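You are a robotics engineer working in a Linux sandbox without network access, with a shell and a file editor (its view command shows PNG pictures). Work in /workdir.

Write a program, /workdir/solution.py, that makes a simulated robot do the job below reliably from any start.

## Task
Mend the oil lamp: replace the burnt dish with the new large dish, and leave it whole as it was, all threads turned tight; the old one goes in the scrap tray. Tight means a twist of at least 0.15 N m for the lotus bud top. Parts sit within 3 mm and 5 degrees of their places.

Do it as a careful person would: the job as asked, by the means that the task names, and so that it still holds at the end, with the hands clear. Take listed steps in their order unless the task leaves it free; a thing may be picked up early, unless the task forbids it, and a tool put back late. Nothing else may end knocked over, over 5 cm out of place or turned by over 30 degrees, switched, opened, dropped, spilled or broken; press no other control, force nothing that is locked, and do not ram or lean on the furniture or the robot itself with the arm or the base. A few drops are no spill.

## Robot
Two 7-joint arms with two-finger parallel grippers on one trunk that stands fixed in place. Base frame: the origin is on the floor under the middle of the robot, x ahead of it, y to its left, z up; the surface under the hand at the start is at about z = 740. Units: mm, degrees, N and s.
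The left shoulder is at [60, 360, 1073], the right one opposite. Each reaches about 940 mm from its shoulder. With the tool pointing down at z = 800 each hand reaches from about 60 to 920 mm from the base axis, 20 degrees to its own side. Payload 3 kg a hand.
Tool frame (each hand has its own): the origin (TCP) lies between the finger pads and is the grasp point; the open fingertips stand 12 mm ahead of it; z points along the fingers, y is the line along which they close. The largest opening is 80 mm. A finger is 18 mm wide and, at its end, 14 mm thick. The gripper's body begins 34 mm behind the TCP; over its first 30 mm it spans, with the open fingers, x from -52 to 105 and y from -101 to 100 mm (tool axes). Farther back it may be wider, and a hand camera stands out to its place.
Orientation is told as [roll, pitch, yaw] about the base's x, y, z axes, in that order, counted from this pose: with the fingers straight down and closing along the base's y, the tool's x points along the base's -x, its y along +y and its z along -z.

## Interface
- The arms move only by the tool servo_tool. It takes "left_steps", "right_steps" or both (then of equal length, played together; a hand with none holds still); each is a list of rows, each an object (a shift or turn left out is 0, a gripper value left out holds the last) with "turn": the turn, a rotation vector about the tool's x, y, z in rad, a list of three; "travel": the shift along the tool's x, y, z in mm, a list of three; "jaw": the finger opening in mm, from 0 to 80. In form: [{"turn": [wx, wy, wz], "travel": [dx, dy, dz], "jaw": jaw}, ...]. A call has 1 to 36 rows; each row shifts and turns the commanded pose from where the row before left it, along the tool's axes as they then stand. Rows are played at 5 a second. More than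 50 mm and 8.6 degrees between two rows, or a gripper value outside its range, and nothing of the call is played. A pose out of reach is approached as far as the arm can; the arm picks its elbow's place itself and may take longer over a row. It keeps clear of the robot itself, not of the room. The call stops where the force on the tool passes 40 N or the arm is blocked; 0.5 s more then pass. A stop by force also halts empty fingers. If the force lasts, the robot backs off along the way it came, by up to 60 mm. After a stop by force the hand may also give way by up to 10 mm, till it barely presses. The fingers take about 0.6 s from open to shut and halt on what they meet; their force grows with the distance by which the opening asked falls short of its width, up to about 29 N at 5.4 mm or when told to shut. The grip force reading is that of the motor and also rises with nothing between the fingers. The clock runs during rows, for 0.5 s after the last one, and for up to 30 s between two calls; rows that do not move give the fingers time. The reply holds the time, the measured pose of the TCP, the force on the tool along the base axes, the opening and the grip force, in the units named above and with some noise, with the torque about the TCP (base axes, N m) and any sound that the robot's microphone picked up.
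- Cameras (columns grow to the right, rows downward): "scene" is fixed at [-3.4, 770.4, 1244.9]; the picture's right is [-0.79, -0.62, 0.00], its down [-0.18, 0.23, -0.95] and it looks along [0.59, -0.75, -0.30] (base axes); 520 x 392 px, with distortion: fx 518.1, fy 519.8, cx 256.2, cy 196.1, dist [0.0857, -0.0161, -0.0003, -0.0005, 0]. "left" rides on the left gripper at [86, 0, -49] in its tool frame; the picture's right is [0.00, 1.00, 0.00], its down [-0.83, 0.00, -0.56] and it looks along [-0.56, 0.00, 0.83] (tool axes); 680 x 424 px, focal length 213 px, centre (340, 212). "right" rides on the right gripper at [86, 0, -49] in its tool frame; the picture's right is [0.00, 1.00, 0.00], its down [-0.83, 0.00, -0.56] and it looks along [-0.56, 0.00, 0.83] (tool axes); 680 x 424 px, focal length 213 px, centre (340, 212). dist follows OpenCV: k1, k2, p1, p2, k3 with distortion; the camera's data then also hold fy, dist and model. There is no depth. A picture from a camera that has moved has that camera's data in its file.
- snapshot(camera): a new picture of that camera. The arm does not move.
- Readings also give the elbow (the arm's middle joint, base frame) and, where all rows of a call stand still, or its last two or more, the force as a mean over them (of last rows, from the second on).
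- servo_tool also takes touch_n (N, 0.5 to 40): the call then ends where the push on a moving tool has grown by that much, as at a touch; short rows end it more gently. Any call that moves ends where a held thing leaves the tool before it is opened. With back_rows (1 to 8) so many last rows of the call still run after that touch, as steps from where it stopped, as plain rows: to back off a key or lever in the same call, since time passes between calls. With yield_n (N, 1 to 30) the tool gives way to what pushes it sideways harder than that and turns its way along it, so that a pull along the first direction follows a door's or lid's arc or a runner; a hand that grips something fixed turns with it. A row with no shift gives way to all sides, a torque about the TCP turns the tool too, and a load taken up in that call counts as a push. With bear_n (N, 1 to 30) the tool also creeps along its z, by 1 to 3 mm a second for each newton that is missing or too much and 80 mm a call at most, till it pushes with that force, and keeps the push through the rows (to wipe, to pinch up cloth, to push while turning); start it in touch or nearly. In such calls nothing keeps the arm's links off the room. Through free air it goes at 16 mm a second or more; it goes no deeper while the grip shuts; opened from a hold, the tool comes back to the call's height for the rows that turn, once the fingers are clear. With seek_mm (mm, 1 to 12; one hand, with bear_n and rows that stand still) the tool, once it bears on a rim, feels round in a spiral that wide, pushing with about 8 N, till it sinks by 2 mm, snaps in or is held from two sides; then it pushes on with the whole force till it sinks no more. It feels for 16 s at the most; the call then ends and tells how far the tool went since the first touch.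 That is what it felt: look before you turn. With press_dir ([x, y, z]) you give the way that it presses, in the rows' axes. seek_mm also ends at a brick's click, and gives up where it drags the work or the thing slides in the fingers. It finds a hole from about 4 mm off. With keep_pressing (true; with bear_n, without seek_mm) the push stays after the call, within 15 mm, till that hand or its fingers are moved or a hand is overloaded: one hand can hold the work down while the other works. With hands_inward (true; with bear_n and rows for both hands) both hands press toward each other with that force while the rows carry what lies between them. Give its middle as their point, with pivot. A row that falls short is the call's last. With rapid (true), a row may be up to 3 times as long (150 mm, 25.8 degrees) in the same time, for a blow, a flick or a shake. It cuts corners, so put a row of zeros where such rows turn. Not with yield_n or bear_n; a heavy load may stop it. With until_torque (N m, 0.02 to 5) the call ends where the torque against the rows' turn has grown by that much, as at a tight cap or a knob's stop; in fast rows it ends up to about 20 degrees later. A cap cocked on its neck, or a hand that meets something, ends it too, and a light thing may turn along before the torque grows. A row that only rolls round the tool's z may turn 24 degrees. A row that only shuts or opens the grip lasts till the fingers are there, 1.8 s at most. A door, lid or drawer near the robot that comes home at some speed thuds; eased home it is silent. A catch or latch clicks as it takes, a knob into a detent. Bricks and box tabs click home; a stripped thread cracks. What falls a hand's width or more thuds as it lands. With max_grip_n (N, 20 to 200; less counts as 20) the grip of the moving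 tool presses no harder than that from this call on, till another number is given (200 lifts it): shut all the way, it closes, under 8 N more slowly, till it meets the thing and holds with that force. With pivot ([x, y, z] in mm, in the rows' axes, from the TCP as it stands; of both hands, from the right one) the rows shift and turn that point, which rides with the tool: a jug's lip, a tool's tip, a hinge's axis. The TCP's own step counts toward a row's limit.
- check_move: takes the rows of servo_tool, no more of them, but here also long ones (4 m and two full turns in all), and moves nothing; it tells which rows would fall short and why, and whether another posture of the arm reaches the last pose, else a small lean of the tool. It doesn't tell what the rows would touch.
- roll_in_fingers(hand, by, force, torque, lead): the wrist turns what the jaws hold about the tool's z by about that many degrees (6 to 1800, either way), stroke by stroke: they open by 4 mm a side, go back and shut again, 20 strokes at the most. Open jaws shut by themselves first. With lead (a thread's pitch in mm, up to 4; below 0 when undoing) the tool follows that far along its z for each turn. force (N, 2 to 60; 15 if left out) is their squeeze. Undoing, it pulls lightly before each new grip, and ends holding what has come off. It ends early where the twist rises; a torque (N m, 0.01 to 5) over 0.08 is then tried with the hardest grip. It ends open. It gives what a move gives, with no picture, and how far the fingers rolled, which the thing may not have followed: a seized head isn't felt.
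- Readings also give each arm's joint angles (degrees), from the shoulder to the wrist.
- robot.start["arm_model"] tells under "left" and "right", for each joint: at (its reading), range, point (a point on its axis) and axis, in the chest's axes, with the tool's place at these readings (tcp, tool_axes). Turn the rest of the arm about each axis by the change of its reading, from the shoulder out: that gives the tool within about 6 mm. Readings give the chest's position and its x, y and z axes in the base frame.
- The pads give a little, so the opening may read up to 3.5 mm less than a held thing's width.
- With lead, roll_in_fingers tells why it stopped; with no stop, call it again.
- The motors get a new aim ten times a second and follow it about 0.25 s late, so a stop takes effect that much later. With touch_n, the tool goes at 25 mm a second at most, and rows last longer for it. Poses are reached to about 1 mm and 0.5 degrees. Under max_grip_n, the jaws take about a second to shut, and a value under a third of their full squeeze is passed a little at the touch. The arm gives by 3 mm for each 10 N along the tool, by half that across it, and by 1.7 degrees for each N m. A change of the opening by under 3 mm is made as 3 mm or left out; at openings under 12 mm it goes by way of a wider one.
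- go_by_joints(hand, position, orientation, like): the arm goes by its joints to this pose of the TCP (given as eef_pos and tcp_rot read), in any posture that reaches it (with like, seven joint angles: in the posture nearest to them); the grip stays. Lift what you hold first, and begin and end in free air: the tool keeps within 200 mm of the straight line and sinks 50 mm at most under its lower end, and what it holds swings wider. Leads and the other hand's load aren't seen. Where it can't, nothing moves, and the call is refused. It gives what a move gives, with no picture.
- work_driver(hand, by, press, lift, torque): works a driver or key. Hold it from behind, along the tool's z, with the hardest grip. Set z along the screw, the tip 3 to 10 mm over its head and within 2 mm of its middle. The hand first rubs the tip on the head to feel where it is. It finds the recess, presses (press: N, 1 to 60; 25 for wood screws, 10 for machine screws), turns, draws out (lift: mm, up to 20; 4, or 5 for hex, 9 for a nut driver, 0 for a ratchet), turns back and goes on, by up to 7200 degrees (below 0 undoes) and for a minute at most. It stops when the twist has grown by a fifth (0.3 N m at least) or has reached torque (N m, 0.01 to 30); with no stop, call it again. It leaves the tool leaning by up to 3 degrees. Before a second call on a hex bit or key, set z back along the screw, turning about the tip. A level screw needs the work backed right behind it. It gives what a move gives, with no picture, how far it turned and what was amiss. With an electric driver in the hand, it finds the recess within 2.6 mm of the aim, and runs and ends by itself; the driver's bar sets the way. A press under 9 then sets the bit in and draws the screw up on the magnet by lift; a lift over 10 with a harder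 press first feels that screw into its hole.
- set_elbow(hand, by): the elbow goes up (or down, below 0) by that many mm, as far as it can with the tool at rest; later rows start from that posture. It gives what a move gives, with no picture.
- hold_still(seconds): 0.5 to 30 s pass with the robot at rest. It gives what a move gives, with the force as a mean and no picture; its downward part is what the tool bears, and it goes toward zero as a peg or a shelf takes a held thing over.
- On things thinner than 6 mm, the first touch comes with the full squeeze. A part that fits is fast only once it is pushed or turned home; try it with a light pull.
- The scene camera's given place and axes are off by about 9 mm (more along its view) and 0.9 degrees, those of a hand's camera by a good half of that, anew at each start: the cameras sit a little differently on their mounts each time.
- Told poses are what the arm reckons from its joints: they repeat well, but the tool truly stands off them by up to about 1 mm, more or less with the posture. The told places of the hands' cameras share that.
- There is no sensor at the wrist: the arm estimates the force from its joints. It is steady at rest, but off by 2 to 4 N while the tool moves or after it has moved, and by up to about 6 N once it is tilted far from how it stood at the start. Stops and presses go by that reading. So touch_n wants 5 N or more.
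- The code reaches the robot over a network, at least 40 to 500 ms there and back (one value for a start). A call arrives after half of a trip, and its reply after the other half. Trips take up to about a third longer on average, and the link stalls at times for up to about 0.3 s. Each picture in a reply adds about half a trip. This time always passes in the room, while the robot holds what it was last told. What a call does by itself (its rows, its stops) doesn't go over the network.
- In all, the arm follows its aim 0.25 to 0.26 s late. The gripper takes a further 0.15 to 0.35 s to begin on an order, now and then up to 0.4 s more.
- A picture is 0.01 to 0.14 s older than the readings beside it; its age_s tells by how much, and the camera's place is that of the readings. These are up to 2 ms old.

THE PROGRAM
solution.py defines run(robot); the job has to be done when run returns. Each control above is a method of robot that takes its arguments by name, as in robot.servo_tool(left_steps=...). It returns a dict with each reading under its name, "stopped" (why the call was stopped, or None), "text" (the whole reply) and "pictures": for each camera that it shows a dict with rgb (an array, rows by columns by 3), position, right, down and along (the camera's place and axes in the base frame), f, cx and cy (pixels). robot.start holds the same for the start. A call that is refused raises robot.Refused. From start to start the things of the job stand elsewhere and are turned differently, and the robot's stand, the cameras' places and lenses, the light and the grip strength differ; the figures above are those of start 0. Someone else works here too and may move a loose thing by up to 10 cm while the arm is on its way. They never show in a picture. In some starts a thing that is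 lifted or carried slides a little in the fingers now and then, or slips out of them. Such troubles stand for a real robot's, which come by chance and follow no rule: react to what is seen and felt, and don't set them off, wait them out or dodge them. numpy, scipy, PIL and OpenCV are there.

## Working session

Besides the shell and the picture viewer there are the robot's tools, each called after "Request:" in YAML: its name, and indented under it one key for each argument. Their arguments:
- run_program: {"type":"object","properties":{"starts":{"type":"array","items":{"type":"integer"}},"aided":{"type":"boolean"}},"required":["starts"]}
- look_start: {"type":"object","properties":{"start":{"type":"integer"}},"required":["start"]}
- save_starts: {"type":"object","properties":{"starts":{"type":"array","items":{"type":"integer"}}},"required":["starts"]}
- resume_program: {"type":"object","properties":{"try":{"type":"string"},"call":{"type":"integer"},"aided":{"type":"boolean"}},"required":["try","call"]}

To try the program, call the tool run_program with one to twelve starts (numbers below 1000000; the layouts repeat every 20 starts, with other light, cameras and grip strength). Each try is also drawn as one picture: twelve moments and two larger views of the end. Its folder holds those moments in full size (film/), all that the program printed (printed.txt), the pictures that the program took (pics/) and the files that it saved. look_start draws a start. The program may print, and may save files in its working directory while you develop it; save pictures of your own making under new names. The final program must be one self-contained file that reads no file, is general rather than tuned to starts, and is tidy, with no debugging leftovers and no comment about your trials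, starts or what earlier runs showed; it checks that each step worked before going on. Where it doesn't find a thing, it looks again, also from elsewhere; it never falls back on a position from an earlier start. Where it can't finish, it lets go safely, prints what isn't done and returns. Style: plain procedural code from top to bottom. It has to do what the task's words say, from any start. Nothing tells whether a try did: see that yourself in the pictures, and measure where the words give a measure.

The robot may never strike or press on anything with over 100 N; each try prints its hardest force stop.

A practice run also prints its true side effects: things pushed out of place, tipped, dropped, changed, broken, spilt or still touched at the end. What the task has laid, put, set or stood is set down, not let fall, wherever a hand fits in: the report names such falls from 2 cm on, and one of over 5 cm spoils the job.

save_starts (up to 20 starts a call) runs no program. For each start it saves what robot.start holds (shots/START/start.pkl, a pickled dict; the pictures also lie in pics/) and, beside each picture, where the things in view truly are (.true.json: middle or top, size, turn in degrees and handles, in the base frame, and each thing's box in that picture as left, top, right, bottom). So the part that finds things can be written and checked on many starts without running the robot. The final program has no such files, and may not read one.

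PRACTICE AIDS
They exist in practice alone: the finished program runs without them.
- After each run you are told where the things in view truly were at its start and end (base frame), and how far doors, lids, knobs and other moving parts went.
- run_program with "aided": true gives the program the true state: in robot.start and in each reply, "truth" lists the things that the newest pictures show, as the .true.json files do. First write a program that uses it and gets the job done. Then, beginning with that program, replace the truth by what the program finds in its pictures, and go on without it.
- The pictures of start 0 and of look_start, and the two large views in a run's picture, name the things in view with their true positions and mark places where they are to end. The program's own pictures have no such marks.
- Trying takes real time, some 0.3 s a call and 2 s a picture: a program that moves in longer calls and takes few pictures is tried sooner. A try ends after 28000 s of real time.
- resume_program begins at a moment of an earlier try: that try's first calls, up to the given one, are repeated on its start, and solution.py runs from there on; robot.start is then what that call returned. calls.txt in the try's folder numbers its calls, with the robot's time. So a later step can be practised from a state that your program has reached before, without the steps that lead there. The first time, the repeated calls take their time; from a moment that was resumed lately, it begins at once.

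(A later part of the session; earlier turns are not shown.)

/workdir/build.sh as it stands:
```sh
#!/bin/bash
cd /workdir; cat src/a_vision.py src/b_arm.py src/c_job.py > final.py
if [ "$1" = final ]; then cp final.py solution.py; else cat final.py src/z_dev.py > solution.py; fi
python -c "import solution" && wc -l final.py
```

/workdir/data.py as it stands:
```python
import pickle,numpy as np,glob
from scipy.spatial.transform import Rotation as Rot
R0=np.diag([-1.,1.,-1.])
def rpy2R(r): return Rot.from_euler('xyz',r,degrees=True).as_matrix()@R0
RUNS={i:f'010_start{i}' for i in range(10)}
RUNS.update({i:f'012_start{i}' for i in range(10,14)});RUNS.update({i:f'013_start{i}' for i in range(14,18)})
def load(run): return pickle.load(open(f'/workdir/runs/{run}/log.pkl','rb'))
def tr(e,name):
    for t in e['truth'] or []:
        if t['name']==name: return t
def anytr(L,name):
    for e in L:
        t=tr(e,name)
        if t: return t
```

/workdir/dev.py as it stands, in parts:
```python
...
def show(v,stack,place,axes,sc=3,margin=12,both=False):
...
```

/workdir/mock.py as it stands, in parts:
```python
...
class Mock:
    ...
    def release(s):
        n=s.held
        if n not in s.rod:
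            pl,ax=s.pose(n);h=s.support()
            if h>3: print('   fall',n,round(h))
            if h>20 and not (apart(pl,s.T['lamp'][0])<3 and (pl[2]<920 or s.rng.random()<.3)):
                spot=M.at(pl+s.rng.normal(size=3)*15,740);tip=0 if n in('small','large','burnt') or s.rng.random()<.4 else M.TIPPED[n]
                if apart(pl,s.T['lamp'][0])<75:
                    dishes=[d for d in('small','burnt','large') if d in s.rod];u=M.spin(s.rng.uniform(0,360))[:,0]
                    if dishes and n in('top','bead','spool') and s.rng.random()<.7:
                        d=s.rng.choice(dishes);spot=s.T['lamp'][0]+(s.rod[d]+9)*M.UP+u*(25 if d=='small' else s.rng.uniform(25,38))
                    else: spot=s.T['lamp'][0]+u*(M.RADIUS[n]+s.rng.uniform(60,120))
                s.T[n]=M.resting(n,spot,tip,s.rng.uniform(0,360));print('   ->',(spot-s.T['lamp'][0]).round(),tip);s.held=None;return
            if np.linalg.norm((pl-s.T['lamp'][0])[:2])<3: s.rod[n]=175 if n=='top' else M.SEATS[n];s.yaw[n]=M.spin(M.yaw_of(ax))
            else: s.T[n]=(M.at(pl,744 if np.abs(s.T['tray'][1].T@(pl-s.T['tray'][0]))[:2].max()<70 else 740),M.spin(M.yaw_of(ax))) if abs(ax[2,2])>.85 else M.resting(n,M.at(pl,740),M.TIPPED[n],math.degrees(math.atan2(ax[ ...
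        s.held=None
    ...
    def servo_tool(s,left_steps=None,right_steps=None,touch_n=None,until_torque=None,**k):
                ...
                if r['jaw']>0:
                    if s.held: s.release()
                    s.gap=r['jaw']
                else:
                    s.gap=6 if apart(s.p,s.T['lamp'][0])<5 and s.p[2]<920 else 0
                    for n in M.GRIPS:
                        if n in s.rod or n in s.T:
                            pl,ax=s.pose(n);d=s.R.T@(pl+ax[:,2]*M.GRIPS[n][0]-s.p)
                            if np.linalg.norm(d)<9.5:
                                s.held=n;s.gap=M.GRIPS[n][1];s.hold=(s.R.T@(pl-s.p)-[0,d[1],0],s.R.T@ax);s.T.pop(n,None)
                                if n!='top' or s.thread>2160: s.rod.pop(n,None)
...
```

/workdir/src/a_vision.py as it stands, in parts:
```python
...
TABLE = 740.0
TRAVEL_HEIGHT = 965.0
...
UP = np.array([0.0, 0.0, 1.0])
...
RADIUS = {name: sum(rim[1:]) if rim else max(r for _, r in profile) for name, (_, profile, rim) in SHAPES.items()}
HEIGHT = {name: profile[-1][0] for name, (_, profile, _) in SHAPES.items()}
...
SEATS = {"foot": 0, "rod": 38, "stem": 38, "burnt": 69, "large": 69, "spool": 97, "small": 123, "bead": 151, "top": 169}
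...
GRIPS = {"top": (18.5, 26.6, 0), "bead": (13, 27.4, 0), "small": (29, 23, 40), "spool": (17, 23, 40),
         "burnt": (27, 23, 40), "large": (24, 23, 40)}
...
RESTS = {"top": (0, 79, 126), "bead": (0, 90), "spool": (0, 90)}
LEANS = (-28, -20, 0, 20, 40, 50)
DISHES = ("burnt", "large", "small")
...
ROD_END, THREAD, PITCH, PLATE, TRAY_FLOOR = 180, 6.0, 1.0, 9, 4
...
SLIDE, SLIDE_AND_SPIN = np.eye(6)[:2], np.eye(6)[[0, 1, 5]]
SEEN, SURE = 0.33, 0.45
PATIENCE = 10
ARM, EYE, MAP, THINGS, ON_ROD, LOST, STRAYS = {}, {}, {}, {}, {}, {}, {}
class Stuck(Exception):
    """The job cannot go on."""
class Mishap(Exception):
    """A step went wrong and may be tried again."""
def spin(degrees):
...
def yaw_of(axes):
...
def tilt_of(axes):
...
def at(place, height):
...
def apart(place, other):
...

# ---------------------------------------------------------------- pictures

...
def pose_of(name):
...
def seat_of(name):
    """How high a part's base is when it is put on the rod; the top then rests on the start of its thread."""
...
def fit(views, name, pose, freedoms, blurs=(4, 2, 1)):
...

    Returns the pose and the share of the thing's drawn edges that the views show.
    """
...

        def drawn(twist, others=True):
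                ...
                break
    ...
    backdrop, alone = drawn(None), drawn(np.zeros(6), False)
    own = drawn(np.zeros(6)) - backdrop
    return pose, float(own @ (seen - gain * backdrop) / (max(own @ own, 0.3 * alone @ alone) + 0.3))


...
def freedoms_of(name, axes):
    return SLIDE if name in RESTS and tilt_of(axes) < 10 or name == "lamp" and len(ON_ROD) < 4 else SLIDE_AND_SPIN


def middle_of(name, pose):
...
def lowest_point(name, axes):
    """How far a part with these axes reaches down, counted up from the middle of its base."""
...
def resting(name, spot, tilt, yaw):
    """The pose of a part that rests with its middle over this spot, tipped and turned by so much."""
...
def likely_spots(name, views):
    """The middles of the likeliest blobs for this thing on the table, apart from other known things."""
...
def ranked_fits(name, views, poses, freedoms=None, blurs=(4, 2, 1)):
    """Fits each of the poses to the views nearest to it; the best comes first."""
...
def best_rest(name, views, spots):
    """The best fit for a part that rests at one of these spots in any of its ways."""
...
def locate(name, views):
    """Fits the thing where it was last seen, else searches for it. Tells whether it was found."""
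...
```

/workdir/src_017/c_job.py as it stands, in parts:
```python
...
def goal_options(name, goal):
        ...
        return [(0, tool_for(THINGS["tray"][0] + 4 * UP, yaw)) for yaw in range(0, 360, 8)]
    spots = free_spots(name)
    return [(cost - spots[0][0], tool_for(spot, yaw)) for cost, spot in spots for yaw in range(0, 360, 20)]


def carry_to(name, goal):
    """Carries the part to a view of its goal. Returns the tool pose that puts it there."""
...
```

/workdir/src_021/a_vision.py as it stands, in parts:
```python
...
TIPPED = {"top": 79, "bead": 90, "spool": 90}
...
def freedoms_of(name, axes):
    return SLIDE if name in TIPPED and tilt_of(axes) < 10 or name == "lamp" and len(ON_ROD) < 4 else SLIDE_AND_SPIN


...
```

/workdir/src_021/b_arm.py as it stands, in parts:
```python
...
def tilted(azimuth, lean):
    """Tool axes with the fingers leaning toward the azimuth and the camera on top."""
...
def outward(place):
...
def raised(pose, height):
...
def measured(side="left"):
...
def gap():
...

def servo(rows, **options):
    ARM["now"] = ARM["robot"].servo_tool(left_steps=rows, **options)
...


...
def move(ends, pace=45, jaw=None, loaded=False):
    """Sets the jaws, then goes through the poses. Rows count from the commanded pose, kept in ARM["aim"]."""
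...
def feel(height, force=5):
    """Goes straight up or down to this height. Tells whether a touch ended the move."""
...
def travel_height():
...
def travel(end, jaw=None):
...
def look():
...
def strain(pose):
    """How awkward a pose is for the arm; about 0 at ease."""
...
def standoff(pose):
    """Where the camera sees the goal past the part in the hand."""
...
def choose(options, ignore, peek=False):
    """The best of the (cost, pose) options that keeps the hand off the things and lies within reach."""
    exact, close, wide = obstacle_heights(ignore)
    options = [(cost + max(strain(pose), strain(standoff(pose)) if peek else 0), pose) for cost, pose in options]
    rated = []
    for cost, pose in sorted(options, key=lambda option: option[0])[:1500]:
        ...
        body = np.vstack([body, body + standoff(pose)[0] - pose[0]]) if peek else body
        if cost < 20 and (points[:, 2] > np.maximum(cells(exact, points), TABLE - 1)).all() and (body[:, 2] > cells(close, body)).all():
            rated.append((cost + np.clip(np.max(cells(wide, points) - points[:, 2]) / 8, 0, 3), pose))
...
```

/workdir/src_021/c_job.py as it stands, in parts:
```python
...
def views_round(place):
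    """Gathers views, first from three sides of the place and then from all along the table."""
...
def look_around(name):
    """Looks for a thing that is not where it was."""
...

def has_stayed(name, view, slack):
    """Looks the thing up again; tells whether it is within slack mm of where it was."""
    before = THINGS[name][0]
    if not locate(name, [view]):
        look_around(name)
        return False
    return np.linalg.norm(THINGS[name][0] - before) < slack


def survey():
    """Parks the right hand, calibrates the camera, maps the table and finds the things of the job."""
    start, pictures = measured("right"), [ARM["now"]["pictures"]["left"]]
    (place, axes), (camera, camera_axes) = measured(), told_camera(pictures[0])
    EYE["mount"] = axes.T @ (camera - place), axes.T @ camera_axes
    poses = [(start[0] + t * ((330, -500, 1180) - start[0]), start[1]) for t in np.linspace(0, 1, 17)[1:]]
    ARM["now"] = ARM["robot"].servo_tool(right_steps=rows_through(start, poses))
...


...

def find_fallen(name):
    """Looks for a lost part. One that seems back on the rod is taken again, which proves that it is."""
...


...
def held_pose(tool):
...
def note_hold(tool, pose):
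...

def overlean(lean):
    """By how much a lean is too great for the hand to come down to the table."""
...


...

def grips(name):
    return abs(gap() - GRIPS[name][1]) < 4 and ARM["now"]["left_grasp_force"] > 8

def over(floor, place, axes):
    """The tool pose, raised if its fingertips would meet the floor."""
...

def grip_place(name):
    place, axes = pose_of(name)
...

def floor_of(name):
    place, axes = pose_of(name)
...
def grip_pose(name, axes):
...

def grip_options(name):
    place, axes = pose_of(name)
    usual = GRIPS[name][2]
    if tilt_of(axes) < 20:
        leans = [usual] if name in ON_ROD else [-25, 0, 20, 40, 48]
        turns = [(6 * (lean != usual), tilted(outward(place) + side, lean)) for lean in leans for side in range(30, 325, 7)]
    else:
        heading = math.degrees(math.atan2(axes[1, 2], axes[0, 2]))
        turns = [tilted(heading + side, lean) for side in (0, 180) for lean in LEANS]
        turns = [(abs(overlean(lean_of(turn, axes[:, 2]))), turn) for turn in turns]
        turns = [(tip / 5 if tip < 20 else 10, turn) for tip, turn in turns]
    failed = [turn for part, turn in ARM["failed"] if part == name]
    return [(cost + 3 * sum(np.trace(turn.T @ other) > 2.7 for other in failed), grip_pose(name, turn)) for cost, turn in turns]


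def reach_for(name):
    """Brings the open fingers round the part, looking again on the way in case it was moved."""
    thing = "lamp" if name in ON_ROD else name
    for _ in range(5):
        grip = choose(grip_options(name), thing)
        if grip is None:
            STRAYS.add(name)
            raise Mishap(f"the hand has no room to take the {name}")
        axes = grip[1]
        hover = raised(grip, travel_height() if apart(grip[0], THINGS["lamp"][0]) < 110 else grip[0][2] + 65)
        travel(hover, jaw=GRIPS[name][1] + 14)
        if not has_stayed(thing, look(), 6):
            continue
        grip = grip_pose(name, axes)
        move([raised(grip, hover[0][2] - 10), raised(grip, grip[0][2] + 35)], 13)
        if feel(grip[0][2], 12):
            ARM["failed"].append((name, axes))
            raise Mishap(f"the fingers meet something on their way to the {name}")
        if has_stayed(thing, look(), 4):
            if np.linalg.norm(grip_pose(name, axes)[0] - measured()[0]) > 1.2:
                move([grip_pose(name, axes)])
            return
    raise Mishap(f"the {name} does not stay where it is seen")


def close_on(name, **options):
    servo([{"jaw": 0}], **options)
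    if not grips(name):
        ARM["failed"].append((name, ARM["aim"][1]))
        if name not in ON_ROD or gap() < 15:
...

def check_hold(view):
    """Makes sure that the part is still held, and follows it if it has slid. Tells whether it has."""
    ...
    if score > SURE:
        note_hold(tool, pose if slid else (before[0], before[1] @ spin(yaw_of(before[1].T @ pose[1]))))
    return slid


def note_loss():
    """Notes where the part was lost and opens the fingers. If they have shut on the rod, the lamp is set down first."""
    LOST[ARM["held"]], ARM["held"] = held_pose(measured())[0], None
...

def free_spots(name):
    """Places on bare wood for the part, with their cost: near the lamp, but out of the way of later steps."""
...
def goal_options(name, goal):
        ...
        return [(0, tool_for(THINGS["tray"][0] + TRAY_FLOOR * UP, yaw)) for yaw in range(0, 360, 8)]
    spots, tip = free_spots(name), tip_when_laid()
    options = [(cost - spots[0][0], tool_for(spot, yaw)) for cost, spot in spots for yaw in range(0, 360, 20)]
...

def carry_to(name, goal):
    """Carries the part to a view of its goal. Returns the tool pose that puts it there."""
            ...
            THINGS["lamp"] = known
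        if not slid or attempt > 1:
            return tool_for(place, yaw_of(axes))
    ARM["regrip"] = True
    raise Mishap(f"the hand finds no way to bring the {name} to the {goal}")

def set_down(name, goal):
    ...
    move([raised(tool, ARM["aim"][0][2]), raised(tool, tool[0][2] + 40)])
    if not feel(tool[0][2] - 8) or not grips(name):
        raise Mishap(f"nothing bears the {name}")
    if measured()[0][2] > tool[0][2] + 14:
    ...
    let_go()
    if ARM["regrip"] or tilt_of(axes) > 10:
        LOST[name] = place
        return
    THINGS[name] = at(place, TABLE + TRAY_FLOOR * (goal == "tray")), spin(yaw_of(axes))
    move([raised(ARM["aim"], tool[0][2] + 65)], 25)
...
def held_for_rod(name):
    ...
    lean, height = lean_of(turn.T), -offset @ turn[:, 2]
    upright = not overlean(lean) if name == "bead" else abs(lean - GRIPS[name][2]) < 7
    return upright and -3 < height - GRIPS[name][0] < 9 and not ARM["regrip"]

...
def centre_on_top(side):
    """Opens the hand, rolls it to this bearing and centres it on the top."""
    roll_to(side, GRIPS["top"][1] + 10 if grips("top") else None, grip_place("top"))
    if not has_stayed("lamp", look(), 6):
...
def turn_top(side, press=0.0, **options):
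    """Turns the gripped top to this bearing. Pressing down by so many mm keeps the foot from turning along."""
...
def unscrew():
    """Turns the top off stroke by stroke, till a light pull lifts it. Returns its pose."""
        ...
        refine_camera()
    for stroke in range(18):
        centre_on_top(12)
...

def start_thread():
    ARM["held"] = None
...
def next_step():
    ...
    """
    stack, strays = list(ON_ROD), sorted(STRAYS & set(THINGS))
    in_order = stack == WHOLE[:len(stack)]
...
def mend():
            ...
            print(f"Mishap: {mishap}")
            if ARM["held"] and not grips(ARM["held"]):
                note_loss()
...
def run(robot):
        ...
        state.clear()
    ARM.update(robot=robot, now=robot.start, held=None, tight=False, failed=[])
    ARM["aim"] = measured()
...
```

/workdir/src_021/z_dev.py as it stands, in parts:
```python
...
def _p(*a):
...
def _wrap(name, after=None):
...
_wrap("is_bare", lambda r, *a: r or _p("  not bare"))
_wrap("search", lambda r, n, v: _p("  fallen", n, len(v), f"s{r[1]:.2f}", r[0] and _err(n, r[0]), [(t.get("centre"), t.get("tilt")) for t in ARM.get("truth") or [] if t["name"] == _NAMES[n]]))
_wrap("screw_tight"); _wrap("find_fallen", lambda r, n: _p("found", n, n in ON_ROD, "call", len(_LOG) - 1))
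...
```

```bash
cd /workdir && cat > ed.py <<'E'
def sub(s,a,b):
    assert s.count(a)>=1,a
    return s.replace(a,b)
def cut(s,a,b,new):
    i=s.index(a);j=s.index(b,i);return s[:i]+new+s[j:]
E
python - <<'E'
from ed import *
s=open('src/a_vision.py').read()
s=sub(s,"""    own = drawn(np.zeros(6)) - backdrop
    return pose, float(own @ (seen - gain * backdrop) / (max(own @ own, 0.3 * alone @ alone) + 0.3))""","""    own, rest = drawn(np.zeros(6)) - backdrop, seen - gain * backdrop
    return pose, float(own @ rest / math.sqrt(max(own @ own, 0.3 * alone @ alone) * (rest @ rest + 0.15 * alone @ alone) + 0.1))""")
s=sub(s,"Returns the pose and the share of the thing's drawn edges that the views show.","Returns the pose and how well the thing's drawn edges correlate with those that the other things leave unexplained.")
s=sub(s,"SEEN, SURE = 0.33, 0.45","SEEN, SURE = 0.3, 0.42")
open('src/a_vision.py','w').write(s)

s=open('src/b_arm.py').read()
s=sub(s,"""    options = [(cost + max(strain(pose), strain(standoff(pose)) if peek else 0), pose) for cost, pose in options]
""","""    strains = [max(strain(pose), strain(standoff(pose)) if peek else 0) for _, pose in options]
    options = [(cost + effort, pose) for (cost, pose), effort in zip(options, strains) if effort < 18]
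""")
s=sub(s,"if cost < 20 and (points","if (points")
s=sub(s,'''def servo(rows''','''def holds():
    """Whether the fingers press on something thicker than the rod."""
    return gap() > 12 and ARM["now"]["left_grasp_force"] > 8


def servo(rows''')
open('src/b_arm.py','w').write(s)

s=open('src/c_job.py').read()
s=cut(s,'def has_stayed','def survey','''def has_stayed(name, view, slack):
    """Looks the thing up again; tells whether it is within slack mm of where it was, and tipped as it was."""
    before = THINGS[name]
    if name in STRAYS:
        STRAYS[name].append(view)
        pose, score = best_rest(name, STRAYS[name], [at(middle_of(name, before), floor_of(name))])
        THINGS[name] = pose if score > SURE else before
    elif not locate(name, [view]):
        look_around(name)
        return False
    turned = abs(before[1][:, 2] @ THINGS[name][1][:, 2]) < 0.9
    return np.linalg.norm(middle_of(name, THINGS[name]) - middle_of(name, before)) < slack and not turned


''')
s=cut(s,'def find_fallen','# ------','''def bowl_spots():
    dishes = [dish for dish in DISHES if dish in ON_ROD or dish in THINGS]
    return [pose_of(dish)[0] + PLATE * UP + radius * spin(angle)[:, 0]
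            for dish in dishes for radius in range(26, int(RADIUS[dish]) - 15, 14) for angle in range(0, 360, 30)]


def misses_at(name, place):
    return sum(part == name and np.linalg.norm(tool[0] - place) < 20 for part, tool in ARM["missed"])


def find_fallen(name):
    """Looks for a lost part on the rod, on the table and in the dishes. One on the rod is taken again, to be sure."""
    under, lift = list(ON_ROD.items())[-1]
    seat = THINGS["lamp"][0] + seat_of(name) * UP, THINGS["lamp"][1]
    may_sit = lift + HEIGHT[under] == SEATS[name] and apart(LOST[name], seat[0]) < 80
    for views in views_round(LOST[name]):
        if len(views) not in (3, 5, 8):
            continue
        guesses = [(seat, max(ranked_fits(name, views, [seat], [], (2,))[0][1], SEEN + 0.01))] if may_sit else []
        guesses.append(best_rest(name, views, likely_spots(name, views)))
        if name in RESTS and max(map(score_of, guesses)) < SURE:
            guesses.append(best_rest(name, views, bowl_spots()))
        pose, score = max(((pose, score - 0.12 * misses_at(name, middle_of(name, pose))) for pose, score in guesses if pose),
                          key=score_of, default=(None, 0))
        if score > SURE:
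            break
    if score < SEEN:
        raise Stuck(f"the {name} is nowhere to be seen")
    del LOST[name]
    if pose is seat:
        ON_ROD[name] = seat_of(name)
        take(name)
    else:
        THINGS[name], STRAYS[name] = pose, views


''')
s=cut(s,'def overlean','def over(','''def laying(name, turn):
    """How to lay down a part with these axes in the tool's frame: the hand's lean, and how far that is from standing."""
    leans = np.arange(-26, 49)
    upward = np.sin(np.radians(leans)) * turn[0, 2] - np.cos(np.radians(leans)) * turn[2, 2]
    tilts = np.degrees(np.arccos(np.clip(np.abs(upward) if name in ("bead", "spool") else upward, -1, 1)))
    costs = np.min([np.abs(tilts - rest) + 0.27 * rest for rest in RESTS.get(name, [0])], axis=0)
    return leans[costs.argmin()], costs.min()


def tool_for(place, yaw):
    """The tool pose that lays the held part down at this place and yaw."""
    name, (offset, turn) = ARM["held"], ARM["hold"]
    axes = tilted(yaw, laying(name, turn)[0]) if ARM["askew"] else spin(yaw) @ turn.T
    return over(TABLE, place - lowest_point(name, axes @ turn) * UP - axes @ offset, axes)


''')
s=cut(s,'def grip_place','def floor_of','''def stands(name):
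    return tilt_of(pose_of(name)[1]) < 20


def grip_place(name):
    place, axes = pose_of(name)
    return place + (GRIPS[name][0] if stands(name) else HEIGHT[name] / 2) * axes[:, 2]


''')
s=cut(s,'def grip_options','def check_hold','''def grip_options(name):
    """The ways to take a part, with their cost. A fallen part is best taken so that the hand can stand it up."""
    place, axes = pose_of(name)
    usual = GRIPS[name][2]
    if stands(name):
        turns = [(6 * (lean != usual), tilted(outward(place) + side, lean))
                 for lean in ([usual] if name in ON_ROD else LEANS) for side in range(30, 325, 7)]
    else:
        heading = math.degrees(math.atan2(axes[1, 2], axes[0, 2]))
        turns = [tilted(heading + side, lean) for side in range(0, 360, 10) for lean in LEANS]
        turns = [(laying(name, turn.T @ axes)[1], abs(turn[:, 1] @ axes[:, 2]), turn) for turn in turns]
        turns = [(cost / 5 + 6 * (cost > 20) + 10 * skew, turn) for cost, skew, turn in turns]
    missed = [tool[1] for part, tool in ARM["missed"] if part == name]
    return [(cost + 3 * sum(np.trace(turn.T @ other) > 2.7 for other in missed), grip_pose(name, turn)) for cost, turn in turns]


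def reach_for(name):
    """Brings the open fingers round the part, looking again on the way in case it was moved."""
    thing = "lamp" if name in ON_ROD else name
    for _ in range(5):
        grip = choose(grip_options(name), thing)
        if grip is None:
            STRAYS.setdefault(name, [])
            raise Mishap(f"the hand has no room to take the {name}")
        axes = grip[1]
        hover = raised(grip, travel_height() if apart(grip[0], THINGS["lamp"][0]) < 110 else grip[0][2] + 65)
        travel(hover, jaw=(HEIGHT["top"] if name == "top" and name in STRAYS else GRIPS[name][1]) + 14)
        if not has_stayed(thing, look(), 6):
            continue
        grip = grip_pose(name, axes)
        move([raised(grip, hover[0][2] - 10), raised(grip, grip[0][2] + 35)], 13)
        if feel(grip[0][2], 12):
            ARM["missed"].append((name, grip))
            raise Mishap(f"the fingers meet something on their way to the {name}")
        if has_stayed(thing, look(), 4):
            if np.linalg.norm(grip_pose(name, axes)[0] - measured()[0]) > 1.2:
                move([grip_pose(name, axes)])
            return
    raise Mishap(f"the {name} does not stay where it is seen")


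def close_on(name, **options):
    opening = gap()
    servo([{"jaw": 0}], **options)
    if holds() and (name not in ON_ROD or abs(gap() - GRIPS[name][1]) < 4):
        return
    ARM["missed"].append((name, ARM["aim"]))
    if not holds():
        lose(name, pose_of(name)[0])
    servo([{"jaw": opening}])
    raise Mishap(f"the fingers missed the {name}")


def forget(name):
    for places in (ON_ROD, THINGS, STRAYS):
        places.pop(name, None)


def lose(name, place):
    forget(name)
    LOST[name], ARM["held"] = place, None


def take(name):
    """Grips the part and lifts it off the rod, or holds it where it lies."""
    reach_for(name)
    on_rod = name in ON_ROD
    if name == "top" and on_rod:
        pose = unscrew()
    else:
        close_on(name)
        pose = pose_of(name)
    tool = measured()
    across = tool[1][:, 1]
    note_hold(tool, (pose[0] - across * (across @ (middle_of(name, pose) - tool[0])), pose[1]))
    in_bowl = not on_rod and floor_of(name) > TABLE + TRAY_FLOOR + 1
    ARM.update(held=name, askew=in_bowl or not stands(name) or abs(gap() - GRIPS[name][1]) > 4)
    forget(name)
    if on_rod:
        move([raised(ARM["aim"], TRAVEL_HEIGHT + 5)], 20)


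''')
s=sub(s,'''    if not grips(name):
        raise Mishap(f"the {name} slipped out")''','''    if not holds():
        raise Mishap(f"the {name} slipped out")
    if ARM["askew"]:
        return False''')
s=sub(s,'''spin(yaw_of(before[1].T @ pose[1]))))
''','''spin(yaw_of(before[1].T @ pose[1]))))
    ARM["askew"] = slid and laying(name, ARM["hold"][1])[1] > 3
''')
s=cut(s,'def note_loss','def free_spots','''def open_after_slip():
    """Opens the fingers. If they have shut on the rod and may have lifted the lamp, it is set down first."""
    if gap() > 3:
        feel(ARM["aim"][0][2] - 30)
    servo([{"jaw": 40}])


def let_go():
    move([raised(ARM["aim"], ARM["aim"][0][2] + 1)], loaded=True)
    servo([{"jaw": gap() + 12}])
    ARM["held"] = None


''')
s=cut(s,'    spots, tip = free_spots','def carry_to','''    spots = free_spots(name)
    return [(cost, tool_for(spot, yaw)) for cost, spot in spots for yaw in range(0, 360, 20)]


''')
s=sub(s,'''        if not slid or attempt > 1:
            return tool_for(place, yaw_of(axes))
    ARM["regrip"] = True
''','''        if ARM["askew"] and not slid:
            return tool_for(place, yaw_of(tool[1]) + 180)
        if not slid or attempt > 1 and not ARM["askew"]:
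            return tool_for(place, yaw_of(axes))
    ARM["askew"] = True
''')
s=sub(s,'''    if not feel(tool[0][2] - 8) or not grips(name):
        raise Mishap(f"nothing bears the {name}")''','''    if not feel(TABLE) or not holds():
        raise Mishap(f"nothing bears the {name}")''')
s=sub(s,'''    if ARM["regrip"] or tilt_of(axes) > 10:
        LOST[name] = place
        return
''','''    if ARM["askew"]:
        return lose(name, place)
''')
s=sub(s,'''    upright = not overlean(lean) if name == "bead" else abs(lean - GRIPS[name][2]) < 7
    return upright and -3 < height - GRIPS[name][0] < 9 and not ARM["regrip"]''','''    upright = name == "bead" or abs(lean - GRIPS[name][2]) < 7
    return upright and -3 < height - GRIPS[name][0] < 9 and not ARM["askew"]''')
s=s.replace('ARM["regrip"]','ARM["askew"]').replace('grips(name)','holds()').replace('grips("top")','holds()').replace('grips(ARM["held"])','holds()')
s=cut(s,'    for stroke in range(18):','def start_thread','''    for _ in range(18):
        centre_on_top(12)
        close_on("top")
        if ON_ROD["top"] <= SEATS["top"]:
            turn_top(72, 3)
            turn_top(275, -2)
        elif ON_ROD["top"] != seat_of("top"):
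            turn_top(275)
        if ON_ROD["top"] == seat_of("top") or ON_ROD["top"] > seat_of("top") + 0.4 * PITCH:
            ON_ROD["top"], height = seat_of("top") - 0.1 * PITCH, ARM["aim"][0][2]
            base = at(measured()[0], TABLE + seat_of("top"))
            if not feel(height + 8, 6) and holds():
                return base + 8 * UP, np.eye(3)
            move([raised(ARM["aim"], height)], loaded=True)
    raise Stuck("the top does not come off its thread")


''')
s=sub(s,"sorted(STRAYS & set(THINGS))","[name for name in STRAYS if name in THINGS]")
s=sub(s,'''                note_loss()
''','''                lose(ARM["held"], held_pose(measured())[0])
                open_after_slip()
''')
s=sub(s,"failed=[]","missed=[]")
open('src/c_job.py','w').write(s)
s=open('src/z_dev.py').read()
s=s.replace("name in TIPPED","name in RESTS").replace('_wrap("search", lambda r, n, v: _p("  fallen", n, len(v),','_wrap("best_rest", lambda r, n, v, sp: _p("  fallen", n, len(v), len(sp),')
open('src/z_dev.py','w').write(s)
s=open('mock.py').read()
s=s.replace("else M.TIPPED[n]\n","else s.rng.choice(M.RESTS[n][1:])\n")
s=s.replace("if abs(ax[2,2])>.85 else M.resting(n,M.at(pl,740),M.TIPPED[n],","if (ax[2,2] if n=='top' else abs(ax[2,2]))>.9 else M.resting(n,M.at(M.middle_of(n,(pl,ax)),740),126 if n=='top' and ax[2,2]<-.15 else M.RESTS[n][1],")
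s=s.replace("s.T[n]=(M.at(pl,744 if","s.T[n]=(M.at(M.middle_of(n,(pl,ax)),744 if")
s=s.replace("if np.linalg.norm(d)<9.5:","if np.linalg.norm(d)<10.5:")
open('mock.py','w').write(s)
E
grep -n "regrip\|failed\|grips(" src/*.py; ./build.sh; timeout 560 ./m2.sh "1 3" "2 5"
```

```text
1206 final.py
```

```bash
cd /workdir; pgrep -af mock.py; tail -5 /tmp/m1/out.txt; echo ----; tail -5 /tmp/m2/out.txt; echo ---; cat /tmp/a.txt; echo ---; cat /tmp/b.txt; cat m2.sh; wc -l src/*.py
```

```text
 766.2   twist 0.26 past 73 grip 30 true []
 768.0   locate lamp True s0.87 [687.  269.9 740. ] yaw -15.0
 774.8   locate lamp True s0.87 [687. 270. 740.] yaw -15.1
 777.4   locate tray True s0.91 [521.1  -0.  740. ] yaw 90.0
 777.4   locate burnt True s0.93 [521.  -0. 744.] yaw -39.9
----
1243.4 took top call 877
1243.4   choose [355.2, 65.5, 753.0] b245 l0
1246.5   hold  s0.57/0.58 fit [351.4  64.1 740. ] yaw -0.0 | kept [340.  60. 824.] yaw 20.0 gap 26.6
1250.7   feel True 740.0 [355.2, 65.5, 753.0] [0, 0, 0]
1253.3 LAID top table call 884
---
   fall top 37
   -> [ 12. -25.  78.] 0
Mishap: injected slip of top at [524.3, 137.0, 970.0]
   fall bead 216
   -> [30. -7. 78.] 90
Mishap: injected slip of bead at [562.0, 137.7, 968.9]
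   fall small 187
   -> [139.  96.   0.] 0
Mishap: injected slip of small at [680.0, 220.0, 955.6]
Mishap: the hand has no room to take the spool
Mishap: the hand has no room to take the spool
Mishap: the hand has no room to take the spool
Mishap: the hand has no room to take the spool
Mishap: the hand has no room to take the spool
Mishap: the hand has no room to take the spool
Mishap: the hand has no room to take the spool
Mishap: the hand has no room to take the spool
Mishap: the hand has no room to take the spool
Mishap: the hand has no room to take the spool
Mishap: the hand has no room to take the spool
Mishap: the hand has no room to take the spool
Mishap: the hand has no room to take the spool
Mishap: the hand has no room to take the spool
Stopped, as too much has gone wrong. Not done: the large is not on the lamp, the small is not on the lamp, the bead is not on the lamp, the top is not on the lamp, the top is not tight, the burnt dish is not in the tray.
1 False [] 199 81 (np.float64(19.0), 'top', [523.0, 137.0, 892.0]) (8, 7, [520.0, 100.0, 1130.0]) cpu 60
   fall top 211
   -> [ 16. -22.  78.] 0
Mishap: injected slip of top at [661.1, 261.2, 969.1]
   fall bead 37
   -> [ 24.  -6. 132.] 0
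Mishap: injected slip of bead at [687.0, 270.0, 941.0]
   fall bead 186
   -> [ -9. -33.  78.] 90
Mishap: injected slip of bead at [711.4, 264.5, 939.0]
   fall bead 157
   -> [ 69. 123.   0.] 0
Mishap: injected slip of bead at [757.5, 391.5, 912.6]
   fall spool 51
Mishap: injected slip of spool at [687.1, 270.0, 905.1]
   fall spool 201
   -> [ 67. 132.   0.] 90
Mishap: injected slip of spool at [760.0, 400.0, 958.1]
   fall spool 33
   -> [ 83. 168.   0.] 90
Mishap: injected slip of spool at [754.2, 402.5, 788.9]
   fall burnt 33
Mishap: injected slip of burnt at [687.0, 269.9, 869.0]
   rammed top -2
The top is tight; after the last steps it still bore up to 0.26 N m
3 True [-0.0, -0.0] 780 307 (np.float64(-18.0), 'small', [711.0, 264.0, 885.0]) (8, 7, [520.0, 100.0, 1130.0]) cpu 139
---
#!/bin/bash
cd /workdir; export OMP_NUM_THREADS=1 OPENBLAS_NUM_THREADS=1
python mock.py $1 > /tmp/a.txt 2>&1 & python mock.py $2 > /tmp/b.txt 2>&1; wait
cat /tmp/a.txt /tmp/b.txt | grep -v "^The top is\|injected\|rammed top -2" | uniq -c | sed 's/np.float64//; s/^ *1 //' | cut -c1-150
  434 src/a_vision.py
  194 src/b_arm.py
  578 src/c_job.py
   91 src/z_dev.py
 1297 total
```

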